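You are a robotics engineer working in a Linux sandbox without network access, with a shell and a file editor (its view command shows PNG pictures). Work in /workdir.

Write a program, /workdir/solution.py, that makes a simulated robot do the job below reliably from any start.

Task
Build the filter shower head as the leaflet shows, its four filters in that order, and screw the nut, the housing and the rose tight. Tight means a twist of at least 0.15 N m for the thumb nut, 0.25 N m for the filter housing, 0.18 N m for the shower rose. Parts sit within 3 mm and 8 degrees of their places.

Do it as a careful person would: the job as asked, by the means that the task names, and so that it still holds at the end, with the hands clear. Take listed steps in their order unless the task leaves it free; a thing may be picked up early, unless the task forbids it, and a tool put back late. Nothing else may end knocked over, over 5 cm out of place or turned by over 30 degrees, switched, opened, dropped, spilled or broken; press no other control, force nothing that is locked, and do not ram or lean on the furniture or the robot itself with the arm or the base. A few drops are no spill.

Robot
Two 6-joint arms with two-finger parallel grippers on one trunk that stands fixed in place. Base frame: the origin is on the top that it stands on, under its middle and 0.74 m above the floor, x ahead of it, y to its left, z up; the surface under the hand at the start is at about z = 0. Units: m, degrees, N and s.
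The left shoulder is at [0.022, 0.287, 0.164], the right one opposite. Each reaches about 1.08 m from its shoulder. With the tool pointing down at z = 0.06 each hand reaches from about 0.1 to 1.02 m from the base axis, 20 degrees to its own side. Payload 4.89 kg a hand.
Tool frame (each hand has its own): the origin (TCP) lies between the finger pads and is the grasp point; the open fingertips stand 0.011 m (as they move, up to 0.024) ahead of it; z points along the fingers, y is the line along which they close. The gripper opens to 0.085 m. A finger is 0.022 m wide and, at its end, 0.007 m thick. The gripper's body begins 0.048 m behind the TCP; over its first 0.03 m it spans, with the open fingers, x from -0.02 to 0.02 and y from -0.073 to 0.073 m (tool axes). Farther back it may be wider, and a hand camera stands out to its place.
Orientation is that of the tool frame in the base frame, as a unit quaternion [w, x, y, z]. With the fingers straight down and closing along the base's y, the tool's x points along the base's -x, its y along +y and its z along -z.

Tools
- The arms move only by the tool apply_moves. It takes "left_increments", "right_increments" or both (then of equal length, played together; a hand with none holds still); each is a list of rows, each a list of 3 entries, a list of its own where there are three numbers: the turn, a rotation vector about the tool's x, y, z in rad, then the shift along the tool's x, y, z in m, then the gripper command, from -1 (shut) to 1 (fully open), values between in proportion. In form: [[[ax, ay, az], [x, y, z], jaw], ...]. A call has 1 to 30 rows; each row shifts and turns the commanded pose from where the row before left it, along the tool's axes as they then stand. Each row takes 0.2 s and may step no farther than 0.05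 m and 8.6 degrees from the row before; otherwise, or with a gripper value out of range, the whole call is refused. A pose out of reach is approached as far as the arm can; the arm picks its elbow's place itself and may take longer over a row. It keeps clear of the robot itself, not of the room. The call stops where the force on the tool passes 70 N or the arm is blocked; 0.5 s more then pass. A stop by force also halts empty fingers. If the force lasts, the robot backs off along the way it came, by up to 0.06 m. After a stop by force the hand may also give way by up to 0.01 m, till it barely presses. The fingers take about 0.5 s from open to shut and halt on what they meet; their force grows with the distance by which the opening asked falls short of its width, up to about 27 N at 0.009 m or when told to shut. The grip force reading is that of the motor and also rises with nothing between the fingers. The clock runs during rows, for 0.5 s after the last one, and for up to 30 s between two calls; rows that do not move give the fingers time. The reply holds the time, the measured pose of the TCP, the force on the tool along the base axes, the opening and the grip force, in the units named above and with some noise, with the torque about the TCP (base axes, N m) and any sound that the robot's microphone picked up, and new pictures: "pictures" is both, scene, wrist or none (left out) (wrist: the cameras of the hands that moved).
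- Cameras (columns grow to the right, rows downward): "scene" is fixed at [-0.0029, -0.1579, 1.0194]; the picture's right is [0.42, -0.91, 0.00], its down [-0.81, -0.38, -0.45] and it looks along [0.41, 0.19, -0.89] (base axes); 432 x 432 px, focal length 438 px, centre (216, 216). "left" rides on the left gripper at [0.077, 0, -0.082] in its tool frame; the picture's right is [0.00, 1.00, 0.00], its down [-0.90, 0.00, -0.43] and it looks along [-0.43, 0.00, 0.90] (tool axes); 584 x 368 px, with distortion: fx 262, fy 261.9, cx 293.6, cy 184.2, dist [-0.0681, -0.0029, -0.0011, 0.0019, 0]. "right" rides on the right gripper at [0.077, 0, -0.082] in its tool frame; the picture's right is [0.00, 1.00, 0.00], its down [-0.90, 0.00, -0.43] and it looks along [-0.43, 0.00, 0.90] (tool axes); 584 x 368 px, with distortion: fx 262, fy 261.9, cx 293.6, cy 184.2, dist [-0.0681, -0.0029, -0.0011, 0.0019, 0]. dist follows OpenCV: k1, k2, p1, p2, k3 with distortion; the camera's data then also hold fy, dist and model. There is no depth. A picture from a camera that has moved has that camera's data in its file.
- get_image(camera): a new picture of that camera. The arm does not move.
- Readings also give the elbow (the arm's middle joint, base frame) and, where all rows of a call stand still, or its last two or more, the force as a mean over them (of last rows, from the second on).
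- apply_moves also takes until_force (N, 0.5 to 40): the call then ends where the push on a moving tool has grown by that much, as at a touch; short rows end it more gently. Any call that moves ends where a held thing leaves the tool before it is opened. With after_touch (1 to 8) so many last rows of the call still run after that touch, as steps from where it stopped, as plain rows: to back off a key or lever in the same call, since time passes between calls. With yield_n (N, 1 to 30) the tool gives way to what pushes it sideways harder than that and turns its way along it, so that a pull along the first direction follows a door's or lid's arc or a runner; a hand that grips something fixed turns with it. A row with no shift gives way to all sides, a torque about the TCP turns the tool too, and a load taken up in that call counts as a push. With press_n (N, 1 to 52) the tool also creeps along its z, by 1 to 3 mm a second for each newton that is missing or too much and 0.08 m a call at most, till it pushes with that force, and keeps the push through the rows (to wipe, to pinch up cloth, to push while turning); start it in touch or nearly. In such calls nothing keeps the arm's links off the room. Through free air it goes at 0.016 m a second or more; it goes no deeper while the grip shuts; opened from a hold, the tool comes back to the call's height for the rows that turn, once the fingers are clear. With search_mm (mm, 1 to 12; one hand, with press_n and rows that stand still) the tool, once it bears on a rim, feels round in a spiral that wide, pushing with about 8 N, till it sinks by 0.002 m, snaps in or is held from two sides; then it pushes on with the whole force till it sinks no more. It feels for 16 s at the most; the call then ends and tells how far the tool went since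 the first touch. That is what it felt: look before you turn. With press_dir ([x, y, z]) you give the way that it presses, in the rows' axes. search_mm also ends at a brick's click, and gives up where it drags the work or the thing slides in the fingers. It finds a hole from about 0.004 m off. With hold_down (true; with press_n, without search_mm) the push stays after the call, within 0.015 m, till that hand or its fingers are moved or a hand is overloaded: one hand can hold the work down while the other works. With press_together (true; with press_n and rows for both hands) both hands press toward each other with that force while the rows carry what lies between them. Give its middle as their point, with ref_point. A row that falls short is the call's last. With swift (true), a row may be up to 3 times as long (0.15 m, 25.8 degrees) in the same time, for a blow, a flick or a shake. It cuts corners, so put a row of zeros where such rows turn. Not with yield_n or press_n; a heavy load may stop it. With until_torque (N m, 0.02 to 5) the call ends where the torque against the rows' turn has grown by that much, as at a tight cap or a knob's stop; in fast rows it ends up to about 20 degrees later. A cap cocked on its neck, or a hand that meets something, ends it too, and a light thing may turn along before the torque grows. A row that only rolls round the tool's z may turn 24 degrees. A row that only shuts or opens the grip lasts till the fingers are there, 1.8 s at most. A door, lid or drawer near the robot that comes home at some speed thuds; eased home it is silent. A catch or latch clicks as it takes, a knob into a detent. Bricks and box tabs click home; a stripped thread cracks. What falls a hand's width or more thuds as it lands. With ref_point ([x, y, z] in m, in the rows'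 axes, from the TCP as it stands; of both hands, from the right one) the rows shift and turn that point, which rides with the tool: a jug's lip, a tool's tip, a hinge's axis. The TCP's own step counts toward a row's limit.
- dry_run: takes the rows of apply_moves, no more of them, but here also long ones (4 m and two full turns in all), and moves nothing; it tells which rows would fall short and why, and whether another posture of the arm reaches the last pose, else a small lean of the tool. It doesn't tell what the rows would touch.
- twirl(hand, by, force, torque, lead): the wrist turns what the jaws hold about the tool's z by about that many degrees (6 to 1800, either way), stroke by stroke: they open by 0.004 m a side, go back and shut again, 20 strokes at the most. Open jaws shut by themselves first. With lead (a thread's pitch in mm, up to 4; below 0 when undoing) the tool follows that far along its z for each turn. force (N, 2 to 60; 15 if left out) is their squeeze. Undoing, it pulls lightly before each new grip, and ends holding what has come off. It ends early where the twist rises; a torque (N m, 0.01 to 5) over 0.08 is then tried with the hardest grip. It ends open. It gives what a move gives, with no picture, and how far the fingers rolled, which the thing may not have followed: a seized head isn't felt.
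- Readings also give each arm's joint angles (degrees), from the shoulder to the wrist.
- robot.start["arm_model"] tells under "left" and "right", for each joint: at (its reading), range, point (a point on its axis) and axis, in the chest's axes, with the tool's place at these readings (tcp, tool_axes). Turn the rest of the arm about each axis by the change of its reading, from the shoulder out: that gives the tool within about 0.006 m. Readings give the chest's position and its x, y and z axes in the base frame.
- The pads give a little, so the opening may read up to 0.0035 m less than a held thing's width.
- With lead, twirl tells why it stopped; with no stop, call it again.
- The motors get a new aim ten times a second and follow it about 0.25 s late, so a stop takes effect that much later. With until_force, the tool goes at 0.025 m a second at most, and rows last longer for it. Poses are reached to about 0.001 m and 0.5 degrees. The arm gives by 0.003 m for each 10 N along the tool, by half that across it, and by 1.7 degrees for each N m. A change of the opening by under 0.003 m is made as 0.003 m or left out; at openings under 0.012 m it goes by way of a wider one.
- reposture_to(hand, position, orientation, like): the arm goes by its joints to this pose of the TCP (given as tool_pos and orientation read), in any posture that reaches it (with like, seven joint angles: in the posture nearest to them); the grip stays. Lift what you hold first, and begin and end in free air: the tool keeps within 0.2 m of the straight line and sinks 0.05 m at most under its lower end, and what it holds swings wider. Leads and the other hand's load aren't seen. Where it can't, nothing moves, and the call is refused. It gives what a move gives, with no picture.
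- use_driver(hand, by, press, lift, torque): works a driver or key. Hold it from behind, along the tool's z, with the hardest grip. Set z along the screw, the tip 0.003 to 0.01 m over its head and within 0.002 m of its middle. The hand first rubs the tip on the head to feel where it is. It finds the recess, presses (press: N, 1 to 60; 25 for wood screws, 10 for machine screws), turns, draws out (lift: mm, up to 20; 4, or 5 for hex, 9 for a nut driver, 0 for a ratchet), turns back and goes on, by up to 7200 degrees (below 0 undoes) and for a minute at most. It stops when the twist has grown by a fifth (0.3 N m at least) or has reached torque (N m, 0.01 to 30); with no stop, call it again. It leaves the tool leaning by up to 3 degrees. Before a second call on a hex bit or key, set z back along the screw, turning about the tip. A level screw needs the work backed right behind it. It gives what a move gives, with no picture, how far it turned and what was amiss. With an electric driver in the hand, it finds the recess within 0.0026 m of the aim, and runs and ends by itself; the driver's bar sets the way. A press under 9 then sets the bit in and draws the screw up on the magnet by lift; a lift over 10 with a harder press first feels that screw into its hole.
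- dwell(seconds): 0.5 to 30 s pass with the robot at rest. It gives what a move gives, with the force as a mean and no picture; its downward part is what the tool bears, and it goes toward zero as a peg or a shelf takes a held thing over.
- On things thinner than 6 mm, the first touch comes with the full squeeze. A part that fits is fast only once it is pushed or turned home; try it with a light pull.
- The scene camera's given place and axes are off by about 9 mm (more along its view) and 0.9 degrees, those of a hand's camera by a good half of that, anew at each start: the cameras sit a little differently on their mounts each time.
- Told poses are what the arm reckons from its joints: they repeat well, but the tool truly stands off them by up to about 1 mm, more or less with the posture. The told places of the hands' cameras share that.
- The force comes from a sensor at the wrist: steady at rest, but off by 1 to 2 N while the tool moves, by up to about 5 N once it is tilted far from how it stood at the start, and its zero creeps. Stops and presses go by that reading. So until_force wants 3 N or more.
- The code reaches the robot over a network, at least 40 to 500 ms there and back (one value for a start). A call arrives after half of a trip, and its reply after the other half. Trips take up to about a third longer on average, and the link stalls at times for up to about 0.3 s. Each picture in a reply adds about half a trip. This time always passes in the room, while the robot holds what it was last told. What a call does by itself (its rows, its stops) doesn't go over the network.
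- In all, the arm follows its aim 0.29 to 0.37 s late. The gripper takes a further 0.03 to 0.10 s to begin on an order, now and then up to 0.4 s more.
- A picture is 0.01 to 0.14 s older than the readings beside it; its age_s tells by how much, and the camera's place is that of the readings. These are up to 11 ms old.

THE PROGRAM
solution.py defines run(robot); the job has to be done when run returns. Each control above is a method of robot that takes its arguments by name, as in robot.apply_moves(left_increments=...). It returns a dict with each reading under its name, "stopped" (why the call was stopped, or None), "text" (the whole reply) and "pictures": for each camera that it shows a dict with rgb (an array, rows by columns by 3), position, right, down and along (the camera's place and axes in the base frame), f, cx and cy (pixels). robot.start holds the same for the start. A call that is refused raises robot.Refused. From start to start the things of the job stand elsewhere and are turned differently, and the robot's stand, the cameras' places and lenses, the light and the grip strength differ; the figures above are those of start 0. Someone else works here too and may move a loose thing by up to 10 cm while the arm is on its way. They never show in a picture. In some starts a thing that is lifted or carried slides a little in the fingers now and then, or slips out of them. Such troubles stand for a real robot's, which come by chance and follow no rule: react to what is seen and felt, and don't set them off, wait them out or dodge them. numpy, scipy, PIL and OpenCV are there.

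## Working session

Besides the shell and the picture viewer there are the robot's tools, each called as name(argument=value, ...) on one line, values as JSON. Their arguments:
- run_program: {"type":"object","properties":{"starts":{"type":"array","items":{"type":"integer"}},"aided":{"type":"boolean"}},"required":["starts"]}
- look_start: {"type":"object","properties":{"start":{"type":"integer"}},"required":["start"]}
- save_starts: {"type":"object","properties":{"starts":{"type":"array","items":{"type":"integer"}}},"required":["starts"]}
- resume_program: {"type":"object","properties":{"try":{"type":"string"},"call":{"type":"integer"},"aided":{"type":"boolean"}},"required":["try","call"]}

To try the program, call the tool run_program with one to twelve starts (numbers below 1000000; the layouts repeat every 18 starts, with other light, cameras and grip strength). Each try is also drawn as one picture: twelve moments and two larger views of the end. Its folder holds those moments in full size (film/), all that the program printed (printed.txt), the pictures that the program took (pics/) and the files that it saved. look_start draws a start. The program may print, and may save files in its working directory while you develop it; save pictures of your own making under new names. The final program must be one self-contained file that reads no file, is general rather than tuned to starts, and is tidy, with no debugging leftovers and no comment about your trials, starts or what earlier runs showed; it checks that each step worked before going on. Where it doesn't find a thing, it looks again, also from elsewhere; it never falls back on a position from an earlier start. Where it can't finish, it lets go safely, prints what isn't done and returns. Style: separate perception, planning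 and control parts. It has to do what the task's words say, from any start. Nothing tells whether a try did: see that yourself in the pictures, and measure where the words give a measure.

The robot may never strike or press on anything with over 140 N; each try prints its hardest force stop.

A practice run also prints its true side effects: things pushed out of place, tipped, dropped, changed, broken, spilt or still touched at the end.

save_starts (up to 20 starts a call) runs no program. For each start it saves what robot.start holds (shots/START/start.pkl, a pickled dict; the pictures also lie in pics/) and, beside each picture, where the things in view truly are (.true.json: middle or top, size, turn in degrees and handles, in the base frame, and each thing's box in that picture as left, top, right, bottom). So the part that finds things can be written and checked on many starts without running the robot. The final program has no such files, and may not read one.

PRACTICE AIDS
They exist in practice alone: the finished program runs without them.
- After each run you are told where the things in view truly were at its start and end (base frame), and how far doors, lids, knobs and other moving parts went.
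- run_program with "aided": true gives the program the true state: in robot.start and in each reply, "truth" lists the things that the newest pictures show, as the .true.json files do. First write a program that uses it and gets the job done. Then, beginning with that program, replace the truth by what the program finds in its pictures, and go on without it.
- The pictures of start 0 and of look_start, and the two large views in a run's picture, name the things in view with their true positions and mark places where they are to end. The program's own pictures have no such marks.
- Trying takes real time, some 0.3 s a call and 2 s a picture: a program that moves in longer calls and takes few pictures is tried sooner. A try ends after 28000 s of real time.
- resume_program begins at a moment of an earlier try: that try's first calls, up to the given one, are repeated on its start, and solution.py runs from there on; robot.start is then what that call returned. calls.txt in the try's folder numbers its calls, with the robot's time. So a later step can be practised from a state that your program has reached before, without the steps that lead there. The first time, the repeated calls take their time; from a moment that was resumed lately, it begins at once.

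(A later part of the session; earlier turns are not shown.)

```bash
cd /workdir && ls runs | tail -5; ls runs/031*; grep -n "" runs/031*/trace.txt | sed -n '1,260p' | cut -c1-220
```

```text
029_start165
029_start183
029_start201
030_start5
031_start126
calls.txt
film
film.png
log.pkl
pics
printed.txt
solution.py
trace.txt
1:get_ready #0 t0
2: mount [5.4 -3.1 -8.6 -1.5 -1.5 -1.5] 
3:  filter base [324.1 -59.5 12.0] t0 m0.50  
4:  thumb nut [340.9 -216.1 17.5] t0 m0.69  
5:  washer [294.2 -274.4 23.0] t0 m0.75  
6:  washer's peg [294.2 -274.4 18.0] t0 m0.00  
7:  ceramic filter [503.9 243.1 21.6] t19 m0.45  
8:  zinc filter [440.3 -73.0 20.0] t0 m0.45  
9:  carbon filter [294.3 209.8 20.0] t0 m0.45  
10:  sealing ring [294.5 80.3 23.0] t0 m0.60  
11:  ring's peg [294.5 80.3 18.0] t0 m0.00  
12:  fleece filter [398.4 204.5 20.0] t0 m0.64  
13:  strainer [404.3 119.1 16.0] t0 m0.62  
14:  spare stud [404.0 -304.5 18.0] t0 m0.32  
15:  shower rose [463.9 -353.1 33.0] t0 m0.56  
16:  filter housing [450.6 -249.3 39.3] t90 m0.34 
17:pick #21 t47 sealing ring
18:  approach L11 [294.1 80.5 23.0] t0 m0.72 T[295.0 80.0 23.0] t0 grip1 yaw-11 lean0 open65 depth9.8
19:  hold L12 [-5.3 -0.3 24.8] lean0.5 side-0.8 m0.38 T[-1.7 -0.0 14.9] t0 w55.5 g0.6
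20:put_down #42 t110
21:pick #46 t119 sealing ring
22:  approach L16 [293.6 80.5 23.0] t0 m0.65 T[295.0 80.0 23.0] t0 grip1 yaw-11 lean0 open65 depth9.8
23:  hold L17 [-0.1 0.4 20.6] lean3.2 side0.5 m0.45 T[-1.0 -0.4 22.3] t0 w55.3 g0.0
24:put_down #75 t165
25:pick #79 t174 sealing ring
26:  approach L20 [293.3 81.2 23.0] t0 m0.59 T[294.0 80.0 23.0] t0 grip1 yaw-34 lean0 open65 depth9.8
27:  hold L21 [-1.4 -0.1 14.1] lean1.1 side0.3 m0.39 T[-1.5 0.7 11.5] t0 w55.5 g1.1
28:put_down #104 t215
29:    stop#106 {'until_force': 3} stopped in row 8 (right hand): the force on the tool changed by as muc [359.1 121.4 32.2] [0.1, 1.1, 1.0] [-0.04, -0.05, 0.0] {}
30:pick #108 t224 sealing ring
31:  approach L23 [358.9 121.4 14.0] t0 m0.76 T[360.0 121.0 14.0] t0 grip0 yaw-11 lean0 open16 depth0.8
32:  hold L24 [-0.2 0.3 26.3] lean1.9 side-0.7 m0.37 T[-0.3 -0.3 22.9] t0 w30.7 g0.0
33:put_on #124 t248
34:  hold L25 [-0.9 -0.2 26.3] lean2.0 side-0.7 m0.31 T[-0.1 0.1 22.4] t0 w30.7 g0.1
35:  base [324.4 -59.7 12.0] t0 m0.61 T[325.0 -60.0 88.0] t0
36:  lower True below entry 48.2 over seat 47.8 [0.2 0.3 0.1]
37:  inspect L26 [322.2 -58.7 74.9] t21 m0.46 T[323.0 -57.0 77.0] t16 base [324.3 -59.9 12.0] t0 m0.32 T[325.0 -60.0 88.0] t0
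38:centre_ring #138 t274
39:  inspect L27 [323.6 -57.9 70.9] t3 m0.27 T[325.0 -61.0 70.0] t0 base [324.8 -60.6 12.0] t0 m0.45 T[325.0 -60.0 88.0] t0
40:  inspect L28 [323.7 -57.7 70.1] t5 m0.27 T[325.0 -60.0 70.0] t0 base [324.7 -60.1 12.0] t0 m0.42 T[325.0 -60.0 88.0] t0
41:pick #156 t308 strainer
42:  approach L30 [400.9 29.6 16.0] t0 m0.63 T[402.0 29.0 16.0] t0 grip0 yaw-11 lean0 open52 depth2.5
43:  hold L31 [0.5 0.3 20.0] lean0.0 side-0.0 m0.61 T[-1.0 0.5 19.9] t0 w40.0 g23.1
44:put_on #172 t339
45:  hold L32 [-2.3 -0.3 23.4] lean2.8 side-0.8 m0.60 T[-0.5 0.3 20.1] t0 w40.0 g23.3
46:  base [324.4 -60.0 12.0] t0 m0.60 T[325.0 -60.0 88.0] t0
47:    stop#180 {'until_force': 3} stopped in row 10 (right hand): the force on the tool changed by as mu [323.6 -59.0 187.5] [0.7, -0.1, 0.3] [-0.05, -0.03, 0.01] {}
48:  lower False below entry 4.0 over seat 80.0 [ 0.7 -0.1  0.3]
49:  hold L33 [-2.3 -0.3 23.4] lean3.0 side-0.8 m0.56 T[-1.2 -0.1 20.2] t0 w40.0 g23.1
50:  base [324.3 -59.8 12.0] t0 m0.59 T[325.0 -60.0 88.0] t0
51:    stop#188 {'until_force': 5} stopped in row 4 (right hand): the force on the tool changed by as muc [323.8 -58.4 185.0] [0.1, -0.9, 0.4] [-0.05, -0.05, -0.01] {}
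52:    stop#189 {'press_n': 5, 'search_mm': 3}  [325.1 -59.5 124.7] [-0.1, -0.5, 0.6] [0.01, -0.08, 0.0] {'the right tool went since the first touch': [0.0018, -0.0009, -0.0604]}
53:  lower False below entry 66.8 over seat 17.2 [-0.1 -0.5  0.6]
54:  hold L34 [-2.3 -0.5 21.9] lean14.9 side0.4 m0.53 T[-0.8 0.1 20.2] t13 w40.0 g23.3
55:  base [324.2 -59.7 12.0] t0 m0.60 T[325.0 -60.0 88.0] t0
56:    stop#199 {'until_force': 5} stopped in row 6 (right hand): the force on the tool changed by as muc [327.8 -61.0 176.6] [0.7, -1.4, -1.3] [0.18, 0.03, -0.04] {}
57:    stop#200 {'press_n': 5, 'search_mm': 3}  [326.7 -61.0 127.5] [1.0, -1.0, 0.2] [0.11, -0.02, -0.01] {'the right tool went since the first touch': [-0.0011, -0.0001, -0.0476]}
58:  lower False below entry 62.3 over seat 21.7 [ 1.  -1.   0.2]
59:  !! put_on #201 it does not go onto the base
60:put_down #201 t405
61:survey #205 t413 strainer
62:  found [419.1 1.3 16.0] t0 m0.62 T[420.0 1.0 16.0] t0
63:pick #212 t427 strainer
64:  approach L39 [419.2 1.0 16.0] t0 m0.63 T[420.0 1.0 16.0] t0 grip0 yaw-11 lean0 open52 depth2.5
65:  hold L40 [-2.2 -0.0 23.4] lean2.2 side0.7 m0.60 T[-0.7 0.2 20.1] t0 w38.7 g19.7
66:put_on #226 t457
67:  hold L41 [-1.8 -0.6 23.4] lean2.4 side0.7 m0.55 T[-0.6 -0.2 20.3] t1 w38.7 g19.3
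68:  base [323.6 -59.5 12.0] t0 m0.60 T[325.0 -60.0 88.0] t0
69:    stop#234 {'until_force': 5} stopped in row 3 (right hand): the force on the tool changed by as muc [323.9 -59.2 185.8] [-0.2, 0.2, 0.4] [-0.02, -0.07, -0.01] {}
70:  lower False below entry 5.6 over seat 78.4 [-0.2  0.2  0.4]
71:  hold L42 [-2.3 -0.6 23.4] lean5.5 side0.7 m0.58 T[-0.9 -0.3 20.2] t3 w38.7 g18.9
72:  base [323.7 -59.6 12.0] t0 m0.60 T[325.0 -60.0 88.0] t0
73:    stop#244 {'until_force': 5} stopped in row 5 (right hand): the force on the tool changed by as muc [325.0 -60.0 179.6] [0.3, -0.5, -0.2] [0.03, -0.07, 0.0] {}
74:    stop#245 {'press_n': 5, 'search_mm': 3}  [324.4 -59.6 117.9] [0.2, 0.1, 0.7] [-0.03, -0.03, -0.01] {'the right tool went since the first touch': [-0.0005, 0.0002, -0.0574]}
75:  lower True below entry 73.6 over seat 10.4 [0.2 0.1 0.7]
76:  inspect L43 [323.6 -58.5 83.4] t0 m0.35 T[324.0 -59.0 84.0] t0 base [324.4 -59.6 12.0] t0 m0.21 T[325.0 -60.0 88.0] t0
77:pick #250 t503 fleece filter
78:  approach L45 [398.0 204.6 20.0] t0 m0.73 T[399.0 204.0 20.0] t0 grip0 yaw-11 lean0 open52 depth6.5
79:  hold L46 [-0.4 0.4 15.9] lean0.5 side-0.0 m0.44 T[-1.0 -0.2 15.8] t0 w38.7 g19.2
80:put_on #263 t526
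81:  hold L47 [0.0 0.1 15.9] lean-0.3 side0.0 m0.47 T[-1.0 0.3 15.5] t0 w38.7 g19.5
82:  base [323.4 -59.4 12.0] t0 m0.57 T[325.0 -60.0 88.0] t0
83:  lower True below entry 70.5 over seat 5.5 [0.  0.6 1. ]
84:  inspect L48 [324.1 -60.1 96.1] t0 m0.26 T[325.0 -60.0 96.0] t0 base [324.3 -59.6 12.0] t0 m0.26 T[325.0 -60.0 88.0] t0
85:pick #277 t554 zinc filter
86:  approach L50 [439.9 -72.7 20.0] t0 m0.59 T[441.0 -73.0 20.0] t0 grip0 yaw34 lean0 open52 depth6.5
87:  hold L51 [-0.2 0.9 15.1] lean1.6 side0.0 m0.54 T[-0.3 -0.2 14.7] t0 w38.7 g19.7
88:put_on #293 t581
89:  hold L52 [0.2 -0.1 15.1] lean0.9 side-0.0 m0.54 T[-0.5 0.3 15.3] t0 w38.7 g20.0
90:  base [323.6 -59.4 12.0] t0 m0.52 T[325.0 -60.0 88.0] t0
91:  lower True below entry 59.5 over seat 0.5 [0.  0.7 0.2]
92:  inspect L53 [323.4 -60.0 110.5] t0 m0.42 T[324.0 -59.0 112.0] t0 base [323.8 -60.1 12.0] t0 m0.24 T[325.0 -60.0 88.0] t0
93:pick #305 t606 carbon filter
94:  approach L55 [294.1 209.3 20.0] t0 m0.62 T[295.0 209.0 20.0] t0 grip0 yaw-11 lean0 open52 depth6.5
95:  hold L56 [0.0 0.1 15.2] lean1.5 side-0.0 m0.63 T[-0.9 0.6 14.7] t0 w39.5 g24.1
96:put_on #321 t632
97:  hold L57 [0.0 -0.4 15.2] lean1.4 side0.0 m0.58 T[-0.7 0.1 14.7] t0 w39.5 g23.2
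98:  base [323.3 -59.4 12.0] t0 m0.52 T[325.0 -60.0 88.0] t0
99:    stop#330 {'until_force': 3} stopped in row 10 (right hand): the force on the tool changed by as mu [323.7 -58.9 184.7] [0.0, 0.3, 0.6] [-0.07, -0.11, 0.02] {}
100:  lower False below entry 2.5 over seat 41.5 [0.  0.3 0.6]
101:  hold L58 [0.0 -0.1 15.2] lean1.5 side0.0 m0.57 T[-0.5 0.1 14.9] t0 w39.5 g23.5
102:  base [323.3 -59.3 12.0] t0 m0.54 T[325.0 -60.0 88.0] t0
103:  lower True below entry 41.2 over seat 2.8 [0.  0.4 0.8]
104:  inspect L59 [323.2 -59.6 127.0] t0 m0.32 T[324.0 -60.0 128.0] t0 base [323.8 -59.9 12.0] t0 m0.27 T[325.0 -60.0 88.0] t0
105:pick #342 t669 ceramic filter
106:  approach L62 [501.3 242.1 19.9] t1 m0.61 T[502.0 242.0 20.0] t0 grip0 yaw11 lean0 open52 depth6.2
107:  hold L63 [0.1 0.5 15.9] lean0.2 side0.0 m0.66 T[-1.1 0.4 15.8] t1 w38.7 g19.2
108:put_on #359 t699
109:  hold L64 [-0.1 -0.0 15.9] lean0.5 side-0.0 m0.57 T[-0.1 0.1 15.9] t1 w38.7 g19.6
110:  base [323.4 -59.2 12.0] t0 m0.53 T[325.0 -60.0 88.0] t0
111:    stop#364 {'until_force': 3} stopped in row 10 (right hand): the force on the tool changed by as mu [323.5 -59.3 185.5] [0.6, 1.1, 0.6] [-0.09, -0.06, 0.02] {}
112:  lower False below entry 2.4 over seat 25.6 [0.6 1.1 0.6]
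113:  hold L65 [0.0 -0.3 15.9] lean0.4 side0.0 m0.57 T[-0.8 0.1 15.4] t1 w38.7 g19.6
114:  base [323.3 -59.5 12.0] t0 m0.52 T[325.0 -60.0 88.0] t0
115:  lower True below entry 26.5 over seat 1.5 [-0.2  0.8  0.1]
116:  inspect L66 [324.1 -59.2 143.0] t0 m0.44 T[325.0 -60.0 144.0] t0 base [323.5 -60.3 12.0] t0 m0.26 T[325.0 -60.0 88.0] t0
117:pick #379 t735 thumb nut
118:  approach L68 [340.7 -216.4 17.5] t0 m0.68 T[342.0 -217.0 18.0] t0 grip0 yaw-11 lean0 open42 depth3.0
119:  hold L69 [-0.1 0.5 21.2] lean0.6 side0.0 m0.50 T[-0.9 -0.1 20.9] t0 w27.5 g23.0
120:put_on #394 t759
121:  hold L70 [0.1 -0.1 21.2] lean0.7 side-0.0 m0.51 T[-0.9 0.2 21.1] t0 w27.5 g23.5
122:  base [323.4 -59.4 12.0] t0 m0.53 T[325.0 -60.0 88.0] t0
123:    stop#402 {'until_force': 3} stopped in row 10 (right hand): the force on the tool changed by as mu [324.1 -59.1 187.8] [0.5, 0.6, 0.8] [-0.07, -0.03, 0.01] {}
124:  lower True below entry 2.9 over seat 9.1 [0.5 0.6 0.8]
125:  inspect L71 [324.0 -59.8 165.4] t0 m0.64 T[324.0 -60.0 166.0] t0 base [323.6 -60.1 12.0] t0 m0.27 T[324.0 -60.0 88.0] t0
126:screw_down #407 t780 thumb nut
127:    twist 0.020 yaw196.5 z185.3 F[-0.3  0.3  0.8]
128:    twist 0.010 yaw196.5 z185.6 F[-0.3  0.7  0.3]
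129:    twist 0.010 yaw196.5 z185.3 F[-0.4  0.9  0.3]
130:    twist 0.010 yaw196.5 z182.8 F[-0.5  0.7  0.1]
131:    twist 0.000 yaw196.5 z183.1 F[0.1 0.8 0.4]
132:    twist 0.000 yaw196.5 z179.8 F[0.  0.3 0.6]
133:    twist -0.010 yaw196.5 z180.1 F[-0.4  0.4  0.6]
134:    twist 0.010 yaw196.5 z178.3 F[-0.3  0.7  0.6]
135:    stop#465 {'until_torque': 0.09200000000000001} stopped in row 18 (right hand): the torque grew by the amount asked; t [324.2 -60.3 177.6] [-1.2, 0.6, 0.7] [-0.13, -0.11, -0.16] {}
136:    twist 0.070 yaw-4.1 z177.6 F[0.3 0.5 0.7]
137:    twist 0.050 yaw-6.6 z177.6 F[-0.5  0.5  1.3]
138:    twist 0.100 yaw-9.1 z177.6 F[-0.2  0.1  1.1]
139:    twist 0.120 yaw-11.6 z177.5 F[-0.4  0.4  1.5]
140:    twist 0.110 yaw-14.1 z177.5 F[-0.6  0.1  0.9]
141:    twist 0.150 yaw-16.6 z177.5 F[-1.   0.8  0.5]
142:    twist 0.170 yaw-19.1 z177.5 F[-0.6  0.8  0.6]
143:    twist 0.190 yaw-21.6 z177.4 F[0.4 2.1 0.7]
144:    twist 0.150 yaw-24.1 z177.4 F[0.4 2.1 1.1]
145:    twist 0.130 yaw-26.6 z177.4 F[-0.7  0.9  0.7]
146:    twist 0.040 yaw-29.1 z177.4 F[-1.3  0.1  2.3]
147:    twist 0.110 yaw-31.6 z177.3 F[-0.8  1.   0.7]
148:    twist 0.110 yaw-34.1 z177.3 F[0.2 1.4 0.3]
149:    twist 0.090 yaw-36.6 z177.3 F[0.1 0.9 0.5]
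150:    twist -0.010 yaw-39.1 z177.3 F[-0.3  1.4  0.9]
151:    twist 0.010 yaw-41.6 z177.3 F[-0.6  0.3  1. ]
152:    twist 0.110 yaw-44.1 z177.2 F[-1.4 -0.3  1.8]
153:    twist 0.220 yaw-46.6 z177.2 F[-0.2  1.6  1.2]
154:    twist 0.200 yaw-49.1 z177.2 F[-1.7 -0.3  2.4]
155:    twist 0.170 yaw-51.6 z177.2 F[-0.3  0.9  0.3]
156:    twist 0.170 yaw-54.1 z177.2 F[-0.3  0.8  0.7]
157:    twist 0.170 yaw-56.6 z177.2 F[-0.1  1.4  0.9]
158:    twist 0.110 yaw-59.1 z177.2 F[0.4 0.1 0.6]
159:    twist 0.140 yaw-61.6 z177.2 F[-0.5  1.4  1.2]
160:    twist 0.130 yaw-64.1 z177.1 F[-0.1  1.2  1.4]
161:    twist 0.110 yaw-66.6 z177.2 F[-0.3  0.9  0.7]
162:    twist 0.080 yaw-69.1 z177.3 F[-0.9  0.7  1. ]
163:    twist 0.090 yaw-71.6 z177.4 F[-0.4  1.8  0.5]
164:    twist -0.010 yaw-74.1 z177.5 F[0.7 0.9 0.1]
165:    twist 0.030 yaw-76.6 z177.6 F[-0.4  1.3  0.5]
166:    twist 0.120 yaw-79.1 z177.7 F[-0.1  1.5  0.6]
167:    twist 0.200 yaw-81.6 z177.8 F[-0.7  0.6  0.5]
168:    twist 0.200 yaw-84.1 z177.9 F[0.2 0.6 0.5]
169:    twist 0.190 yaw-86.6 z178.0 F[0.2 0.8 0.8]
170:    twist 0.210 yaw-89.1 z178.1 F[-0.1  1.   0.7]
171:    twist 0.160 yaw-91.6 z178.1 F[-0.5  0.5  0.6]
172:    twist 0.130 yaw-94.1 z178.0 F[-0.1  1.   0.6]
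173:    twist 0.080 yaw-96.6 z178.0 F[0.6 1.1 0.2]
174:    twist 0.140 yaw-99.1 z178.0 F[-0.2  0.5  0.7]
175:    twist 0.180 yaw-101.6 z178.0 F[-1.   0.6  1.1]
176:    twist 0.080 yaw-104.1 z178.0 F[-0.3  0.8  0.5]
177:    twist 0.030 yaw-106.6 z177.9 F[-0.7  0.5  1. ]
178:    twist 0.020 yaw-109.1 z177.9 F[-1.1  1.   1.2]
179:    twist 0.120 yaw-111.6 z177.9 F[0.1 1.6 0.9]
180:    twist 0.180 yaw-114.1 z177.9 F[-0.8  1.4  0.4]
181:    twist 0.090 yaw-116.6 z177.9 F[-0.4  0.1  0.8]
182:    twist 0.110 yaw-119.1 z177.9 F[0.4 0.3 1.1]
183:    twist 0.200 yaw-121.6 z177.8 F[0.1 0.4 0.7]
184:    twist 0.060 yaw-124.1 z177.8 F[0.1 0.3 0.7]
185:    twist 0.220 yaw-126.6 z177.8 F[-0.2  1.1  0.3]
186:    twist 0.190 yaw-129.1 z177.7 F[-0.7  0.9  1.1]
187:    twist 0.130 yaw-131.6 z177.7 F[0.4 0.3 0.7]
188:    twist 0.140 yaw-134.1 z177.7 F[-0.2  0.3  1. ]
189:    twist 0.000 yaw196.5 z179.0 F[0.  1.2 0.7]
190:    stop#577 {'until_torque': 0.09200000000000001} stopped in row 2 (right hand): the torque grew by the amount asked; th [323.3 -60.5 179.1] [-0.4, 1.4, 0.2] [-0.18, -0.09, -0.35] {}
191:    twist 0.050 yaw193.5 z179.0 F[-0.3  0.9  1.1]
192:    twist 0.040 yaw191.0 z179.0 F[-0.5  1.5  0.8]
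193:    twist -0.080 yaw188.5 z179.0 F[-0.5  0.6  0.4]
194:    twist 0.160 yaw186.0 z179.0 F[-0.2  1.   0.9]
195:    twist 0.110 yaw183.5 z179.0 F[-0.8  0.6  2.3]
196:    twist 0.160 yaw181.0 z179.0 F[-1.1  0.3  1.1]
197:    twist 0.170 yaw178.5 z179.0 F[-0.4  1.1  0.5]
198:    twist 0.210 yaw176.0 z178.9 F[-0.2  0.8  0.5]
199:    twist 0.160 yaw173.5 z178.9 F[-0.8  0.9  0.6]
200:    twist 0.170 yaw171.0 z178.9 F[-0.6  0.7  0.4]
201:    twist 0.120 yaw168.5 z178.9 F[-0.6  0.6  1.3]
202:    twist 0.110 yaw166.0 z178.9 F[-0.3  1.1  1.5]
203:    twist 0.110 yaw163.5 z178.9 F[-0.3  1.6  0.8]
204:    twist 0.020 yaw161.0 z178.8 F[-0.5  0.9  1. ]
205:    twist -0.010 yaw158.5 z178.8 F[-0.8  0.3  1.2]
206:    twist 0.070 yaw156.0 z178.8 F[-1.   0.5  0.9]
207:    twist 0.180 yaw153.5 z178.8 F[-0.2  1.7  0.4]
208:    twist 0.180 yaw151.0 z178.8 F[-2.7  4.   0.4]
209:    twist 0.210 yaw148.5 z178.8 F[0.4 1.4 0.9]
210:    twist 0.200 yaw146.0 z178.7 F[0.3 4.1 0.7]
211:    twist 0.170 yaw143.5 z178.7 F[-1.   0.4  1.7]
212:    twist 0.130 yaw141.0 z178.7 F[-0.4  0.3  1.4]
213:    twist 0.230 yaw138.5 z178.7 F[-1.1  0.9  1.2]
214:    twist 0.070 yaw136.0 z178.7 F[-0.9  0.4  1.9]
215:    twist 0.110 yaw133.5 z178.7 F[-0.6  0.3  2.5]
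216:    twist 0.110 yaw131.0 z178.7 F[-0.7  0.5  1. ]
217:    twist 0.040 yaw128.5 z178.7 F[-0.2  0.9  0.9]
218:    twist -0.020 yaw126.0 z178.6 F[0.1 1.1 0.6]
219:    twist 0.020 yaw123.5 z178.7 F[0.8 0.5 0.7]
220:    twist 0.150 yaw121.0 z178.7 F[-1.5  0.6  2. ]
221:    twist 0.180 yaw118.5 z178.7 F[0.3 3.2 1.4]
222:    twist 0.220 yaw116.0 z178.7 F[-0.5  1.2  0.7]
223:    twist 0.200 yaw113.5 z178.7 F[-0.4  1.   0.6]
224:    twist 0.220 yaw111.0 z178.6 F[-0.6  1.5  0.6]
225:    twist 0.170 yaw108.5 z178.6 F[-0.3  0.8  0.5]
226:    twist 0.150 yaw106.0 z178.6 F[-0.6  1.   0.8]
227:    twist 0.080 yaw103.5 z178.7 F[-0.4  0.7  0.4]
228:    twist 0.110 yaw101.0 z178.8 F[-0.3  0.9  0.3]
229:    twist 0.110 yaw98.5 z178.9 F[ 1.   1.5 -1.4]
230:    twist 0.080 yaw96.0 z179.0 F[-1.3  0.7  1.1]
231:    twist 0.020 yaw93.5 z179.1 F[ 0.3  1.9 -0.6]
232:    twist 0.080 yaw91.0 z179.2 F[ 2.7  0.9 -0.3]
233:    twist 0.170 yaw88.5 z179.4 F[ 0.6  3.4 -0.2]
234:    twist 0.210 yaw86.0 z179.5 F[-0.4  0.1  0.6]
235:    twist 0.190 yaw83.5 z179.4 F[-0.4  0.7  0.2]
236:    twist 0.230 yaw81.0 z179.5 F[0.2 0.9 0.2]
237:    twist 0.150 yaw78.5 z179.6 F[-0.1  0.8  0.7]
238:    twist 0.200 yaw76.0 z179.7 F[-0.5  1.   0.7]
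239:    twist 0.150 yaw73.5 z179.7 F[-0.3  1.   0.5]
240:    twist 0.150 yaw71.0 z179.6 F[-0.2  0.7  0.3]
241:    twist 0.150 yaw68.5 z179.6 F[-0.9  0.3  0.8]
242:    twist 0.080 yaw66.0 z179.6 F[-0.3  0.6  0.2]
243:    twist 0.020 yaw63.5 z179.6 F[0.  0.4 0.6]
244:    twist 0.080 yaw61.0 z179.7 F[-0.5  0.5  1.3]
245:    twist 0.020 yaw58.5 z179.7 F[0.  0.6 1.2]
246:    twist 0.140 yaw56.0 z179.7 F[-0.3  0.7  0.6]
247:    twist 0.230 yaw53.5 z179.7 F[-0.2  0.3  1. ]
248:    twist 0.220 yaw51.0 z179.6 F[-0.6  0.6  1.2]
249:    twist 0.210 yaw48.5 z179.6 F[0.  0.5 0.7]
250:    twist 0.210 yaw46.0 z179.6 F[-0.5  0.5  0.3]
251:    twist 0.160 yaw43.5 z179.6 F[0.4 0.7 1. ]
252:    twist 0.140 yaw41.0 z179.6 F[-0.2  0.3  0.8]
253:    twist 0.120 yaw38.5 z179.6 F[-0.4  0.5  0.9]
254:    twist 0.070 yaw36.0 z179.6 F[-0.3  0.3  0.7]
255:    twist 0.010 yaw33.5 z179.6 F[2.6 0.3 0.5]
256:    twist 0.020 yaw31.0 z179.6 F[-0.2  0.4  0.5]
257:    twist 0.120 yaw28.5 z179.6 F[-0.4  1.1  1.1]
258:    twist 0.160 yaw26.0 z179.5 F[-0.2  1.   0.7]
259:    twist 0.150 yaw23.5 z179.5 F[-0.2  0.6  0.8]
260:    twist 0.190 yaw21.0 z179.5 F[-0.4 -0.2  1.1]
```

```bash
cd /workdir && grep -n "" runs/031*/trace.txt | sed -n '260,600p' | awk 'NR<10 || !/twist/ {print}' | cut -c1-220 | head -60; echo; grep -n "" runs/031*/trace.txt | sed -n '260,600p' | grep twist | tail -8; ls dev; ls runs
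```

```text
260:    twist 0.190 yaw21.0 z179.5 F[-0.4 -0.2  1.1]
261:    twist 0.220 yaw18.5 z179.5 F[-0.2  0.4  0.8]
262:    twist 0.220 yaw16.0 z179.6 F[-0.2  0.5  0.7]
263:    twist 0.200 yaw13.5 z179.5 F[0.  0.8 0.7]
264:    twist 0.170 yaw11.0 z179.5 F[-1.  -0.3  2.2]
265:    twist 0.090 yaw8.5 z179.5 F[-0.7  0.5  1.9]
266:    twist 0.060 yaw6.0 z179.5 F[-0.7  0.7  1.1]
267:    twist 0.160 yaw3.5 z179.5 F[-0.4  1.1  0.5]
268:    twist 0.050 yaw1.0 z179.4 F[-0.6  0.4  0.5]
276:  inspect L72 [322.7 -61.3 156.6] t0 m0.64 T[323.0 -61.0 157.0] t0 base [322.1 -61.8 12.0] t0 m0.33 T[323.0 -61.0 88.0] t0
277:pick #752 t1253 filter housing
278:  approach L74 [446.3 -235.9 39.3] t90 m0.33 T[447.0 -236.0 39.0] t90 grip1 yaw16 lean30 open72 depth15.0
279:  hold L75 [30.8 0.3 24.5] lean-60.3 side-0.8 m0.38 T[30.4 -0.2 22.3] t90 w53.5 g39.9
280:put_down #769 t1283
281:pick #773 t1294 filter housing
282:  approach L77 [415.2 -233.0 39.3] t90 m0.36 T[416.0 -233.0 39.0] t90 grip0 yaw63 lean0 open80 depth14.0
283:  hold L78 [-0.4 0.8 5.8] lean91.4 side-0.0 m0.27 T[-0.5 -0.1 5.5] t90 w54.0 g40.0
284:put_on #789 t1322
285:  hold L79 [0.4 -0.1 5.8] lean92.2 side-0.0 m0.31 T[-0.2 0.3 6.1] t90 w54.0 g39.5
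286:  base [321.9 -60.8 12.0] t0 m0.52 T[323.0 -61.0 88.0] t0
287:    stop#798 {'until_force': 5} stopped in row 4 (right hand): the force on the tool changed by as muc [323.8 -65.6 210.0] [2.3, -3.2, 1.8] [-0.12, -0.1, 0.13] {}
288:  lower False below entry 10.9 over seat 81.1 [ 2.3 -3.2  1.8]
289:  hold L80 [-0.0 -0.6 5.8] lean92.2 side-0.0 m0.32 T[-0.3 -0.8 6.0] t90 w54.0 g39.7
290:  base [322.1 -61.0 12.0] t0 m0.53 T[323.0 -61.0 88.0] t0
291:    stop#806 {'until_force': 5} stopped in row 4 (right hand): the force on the tool changed by as muc [325.8 -66.3 135.7] [2.3, -3.3, 0.3] [-0.14, -0.04, 0.12] {}
292:  lower True below entry 85.6 over seat 6.4 [ 2.3 -3.3  0.3]
293:survey #811 t1378 filter housing
294:  !! survey #831 it was not found
295:survey #831 t1437 filter housing
296:  !! survey #853 it was not found
297:survey #853 t1531 filter housing
298:  !! survey #874 it was not found
299:survey #874 t1622 filter housing
300:  !! survey #895 it was not found
301:survey #895 t1712 filter housing
302:  !! survey #916 it was not found
303:survey #916 t1802 filter housing
304:  !! survey #936 it was not found
305:survey #936 t1892 filter housing
306:  !! survey #956 it was not found
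307:survey #956 t1981 filter housing
308:  !! survey #977 it was not found
309:survey #977 t2071 filter housing
310:  !! survey #997 it was not found
311:survey #997 t2162 filter housing
312:  !! survey #1018 it was not found
313:survey #1018 t2250 filter housing
314:  !! survey #1039 it was not found
315:survey #1039 t2337 filter housing
316:  !! survey #1060 it was not found
317:survey #1060 t2426 filter housing
318:  !! survey #1080 it was not found
319:survey #1080 t2514 filter housing
320:  !! survey #1103 it was not found

268:    twist 0.050 yaw1.0 z179.4 F[-0.6  0.4  0.5]
269:    twist -0.140 yaw-1.5 z179.4 F[-0.8  0.2  1.5]
270:    twist 0.080 yaw-4.0 z179.4 F[-0.5  0.   1.2]
271:    twist 0.160 yaw-6.5 z179.4 F[-0.5  0.7  0.8]
272:    twist 0.200 yaw-9.0 z179.4 F[0.  0.7 0.7]
273:    twist 0.220 yaw-11.5 z179.4 F[-0.8  0.2  0.2]
274:    twist 0.220 yaw-14.0 z179.3 F[-0.5  0.3  1. ]
275:    twist 0.240 yaw-16.5 z179.3 F[0.1 0.8 1.1]
build.sh
cal.pkl
cal2.pkl
cam.py
collect.py
crop.py
devtail.py
e1.py
e10.py
e11.py
e12.py
e13.py
e14.py
e15.py
e16.py
e17.py
e18.py
e19.py
e2.py
e20.py
e3.py
e4.py
e5.py
e6.py
e7.py
e8.py
e9.py
ex.sh
hx.py
kin0.py
lib0.py
lib1.py
lm.py
mock.py
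mont.py
obs.pkl
par.sh
pv.py
t1.py
t10.py
t2.py
t3.py
t4.py
t5.py
t6.py
t7.py
t7.sh
t8.py
t9.py
tp.py
002_start0
003_start0
004_start0
005_start0
006_start0
006_start1
007_start1
008_start3
008_start5
009_start5
010_start5
011_start5
012_start5
013_start5
014_start5
015_start5
016_start5
017_start5
018_start0
018_start1
018_start2
018_start23
018_start41
018_start5
019_start108
019_start111
019_start116
019_start117
019_start121
019_start125
020_start111
021_start109
021_start110
021_start112
021_start116
021_start117
021_start121
021_start125
022_start109
022_start111
022_start121
023_start111
024_start111
024_start129
024_start147
024_start165
024_start183
024_start201
024_start219
024_start237
025_start111
025_start129
025_start147
025_start165
026_start165
027_start165
028_start165
029_start111
029_start129
029_start147
029_start165
029_start183
029_start201
030_start5
031_start126
```

```bash
cd /workdir && grep -l -i "twirl" runs/*/solution.py; for d in runs/0*; do if grep -q -i "twirl\|until_torque" $d/solution.py; then echo == $d; grep -i -n "twirl\|torque" $d/printed.txt | head -8 | cut -c1-260; fi; done | head -120
```

```text
runs/013_start5/solution.py
== runs/013_start5
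30:fingers rolled: 76.0 | strokes: 3 | stopped: the twist at the wrist rose to the torque asked for
== runs/015_start5
40:  EXTRA {'hardest press of base, trunk or arm so far': '106 N', 'stops so far': 1, 'stopped in row 10 (right hand)': 'the torque grew by the amount asked; the commanded pose is now the measured one'}
41:  STOP stopped in row 10 (right hand): the torque grew by the amount asked; the commanded pose is now the measured on
== runs/016_start5
== runs/030_start5
== runs/031_start126
```

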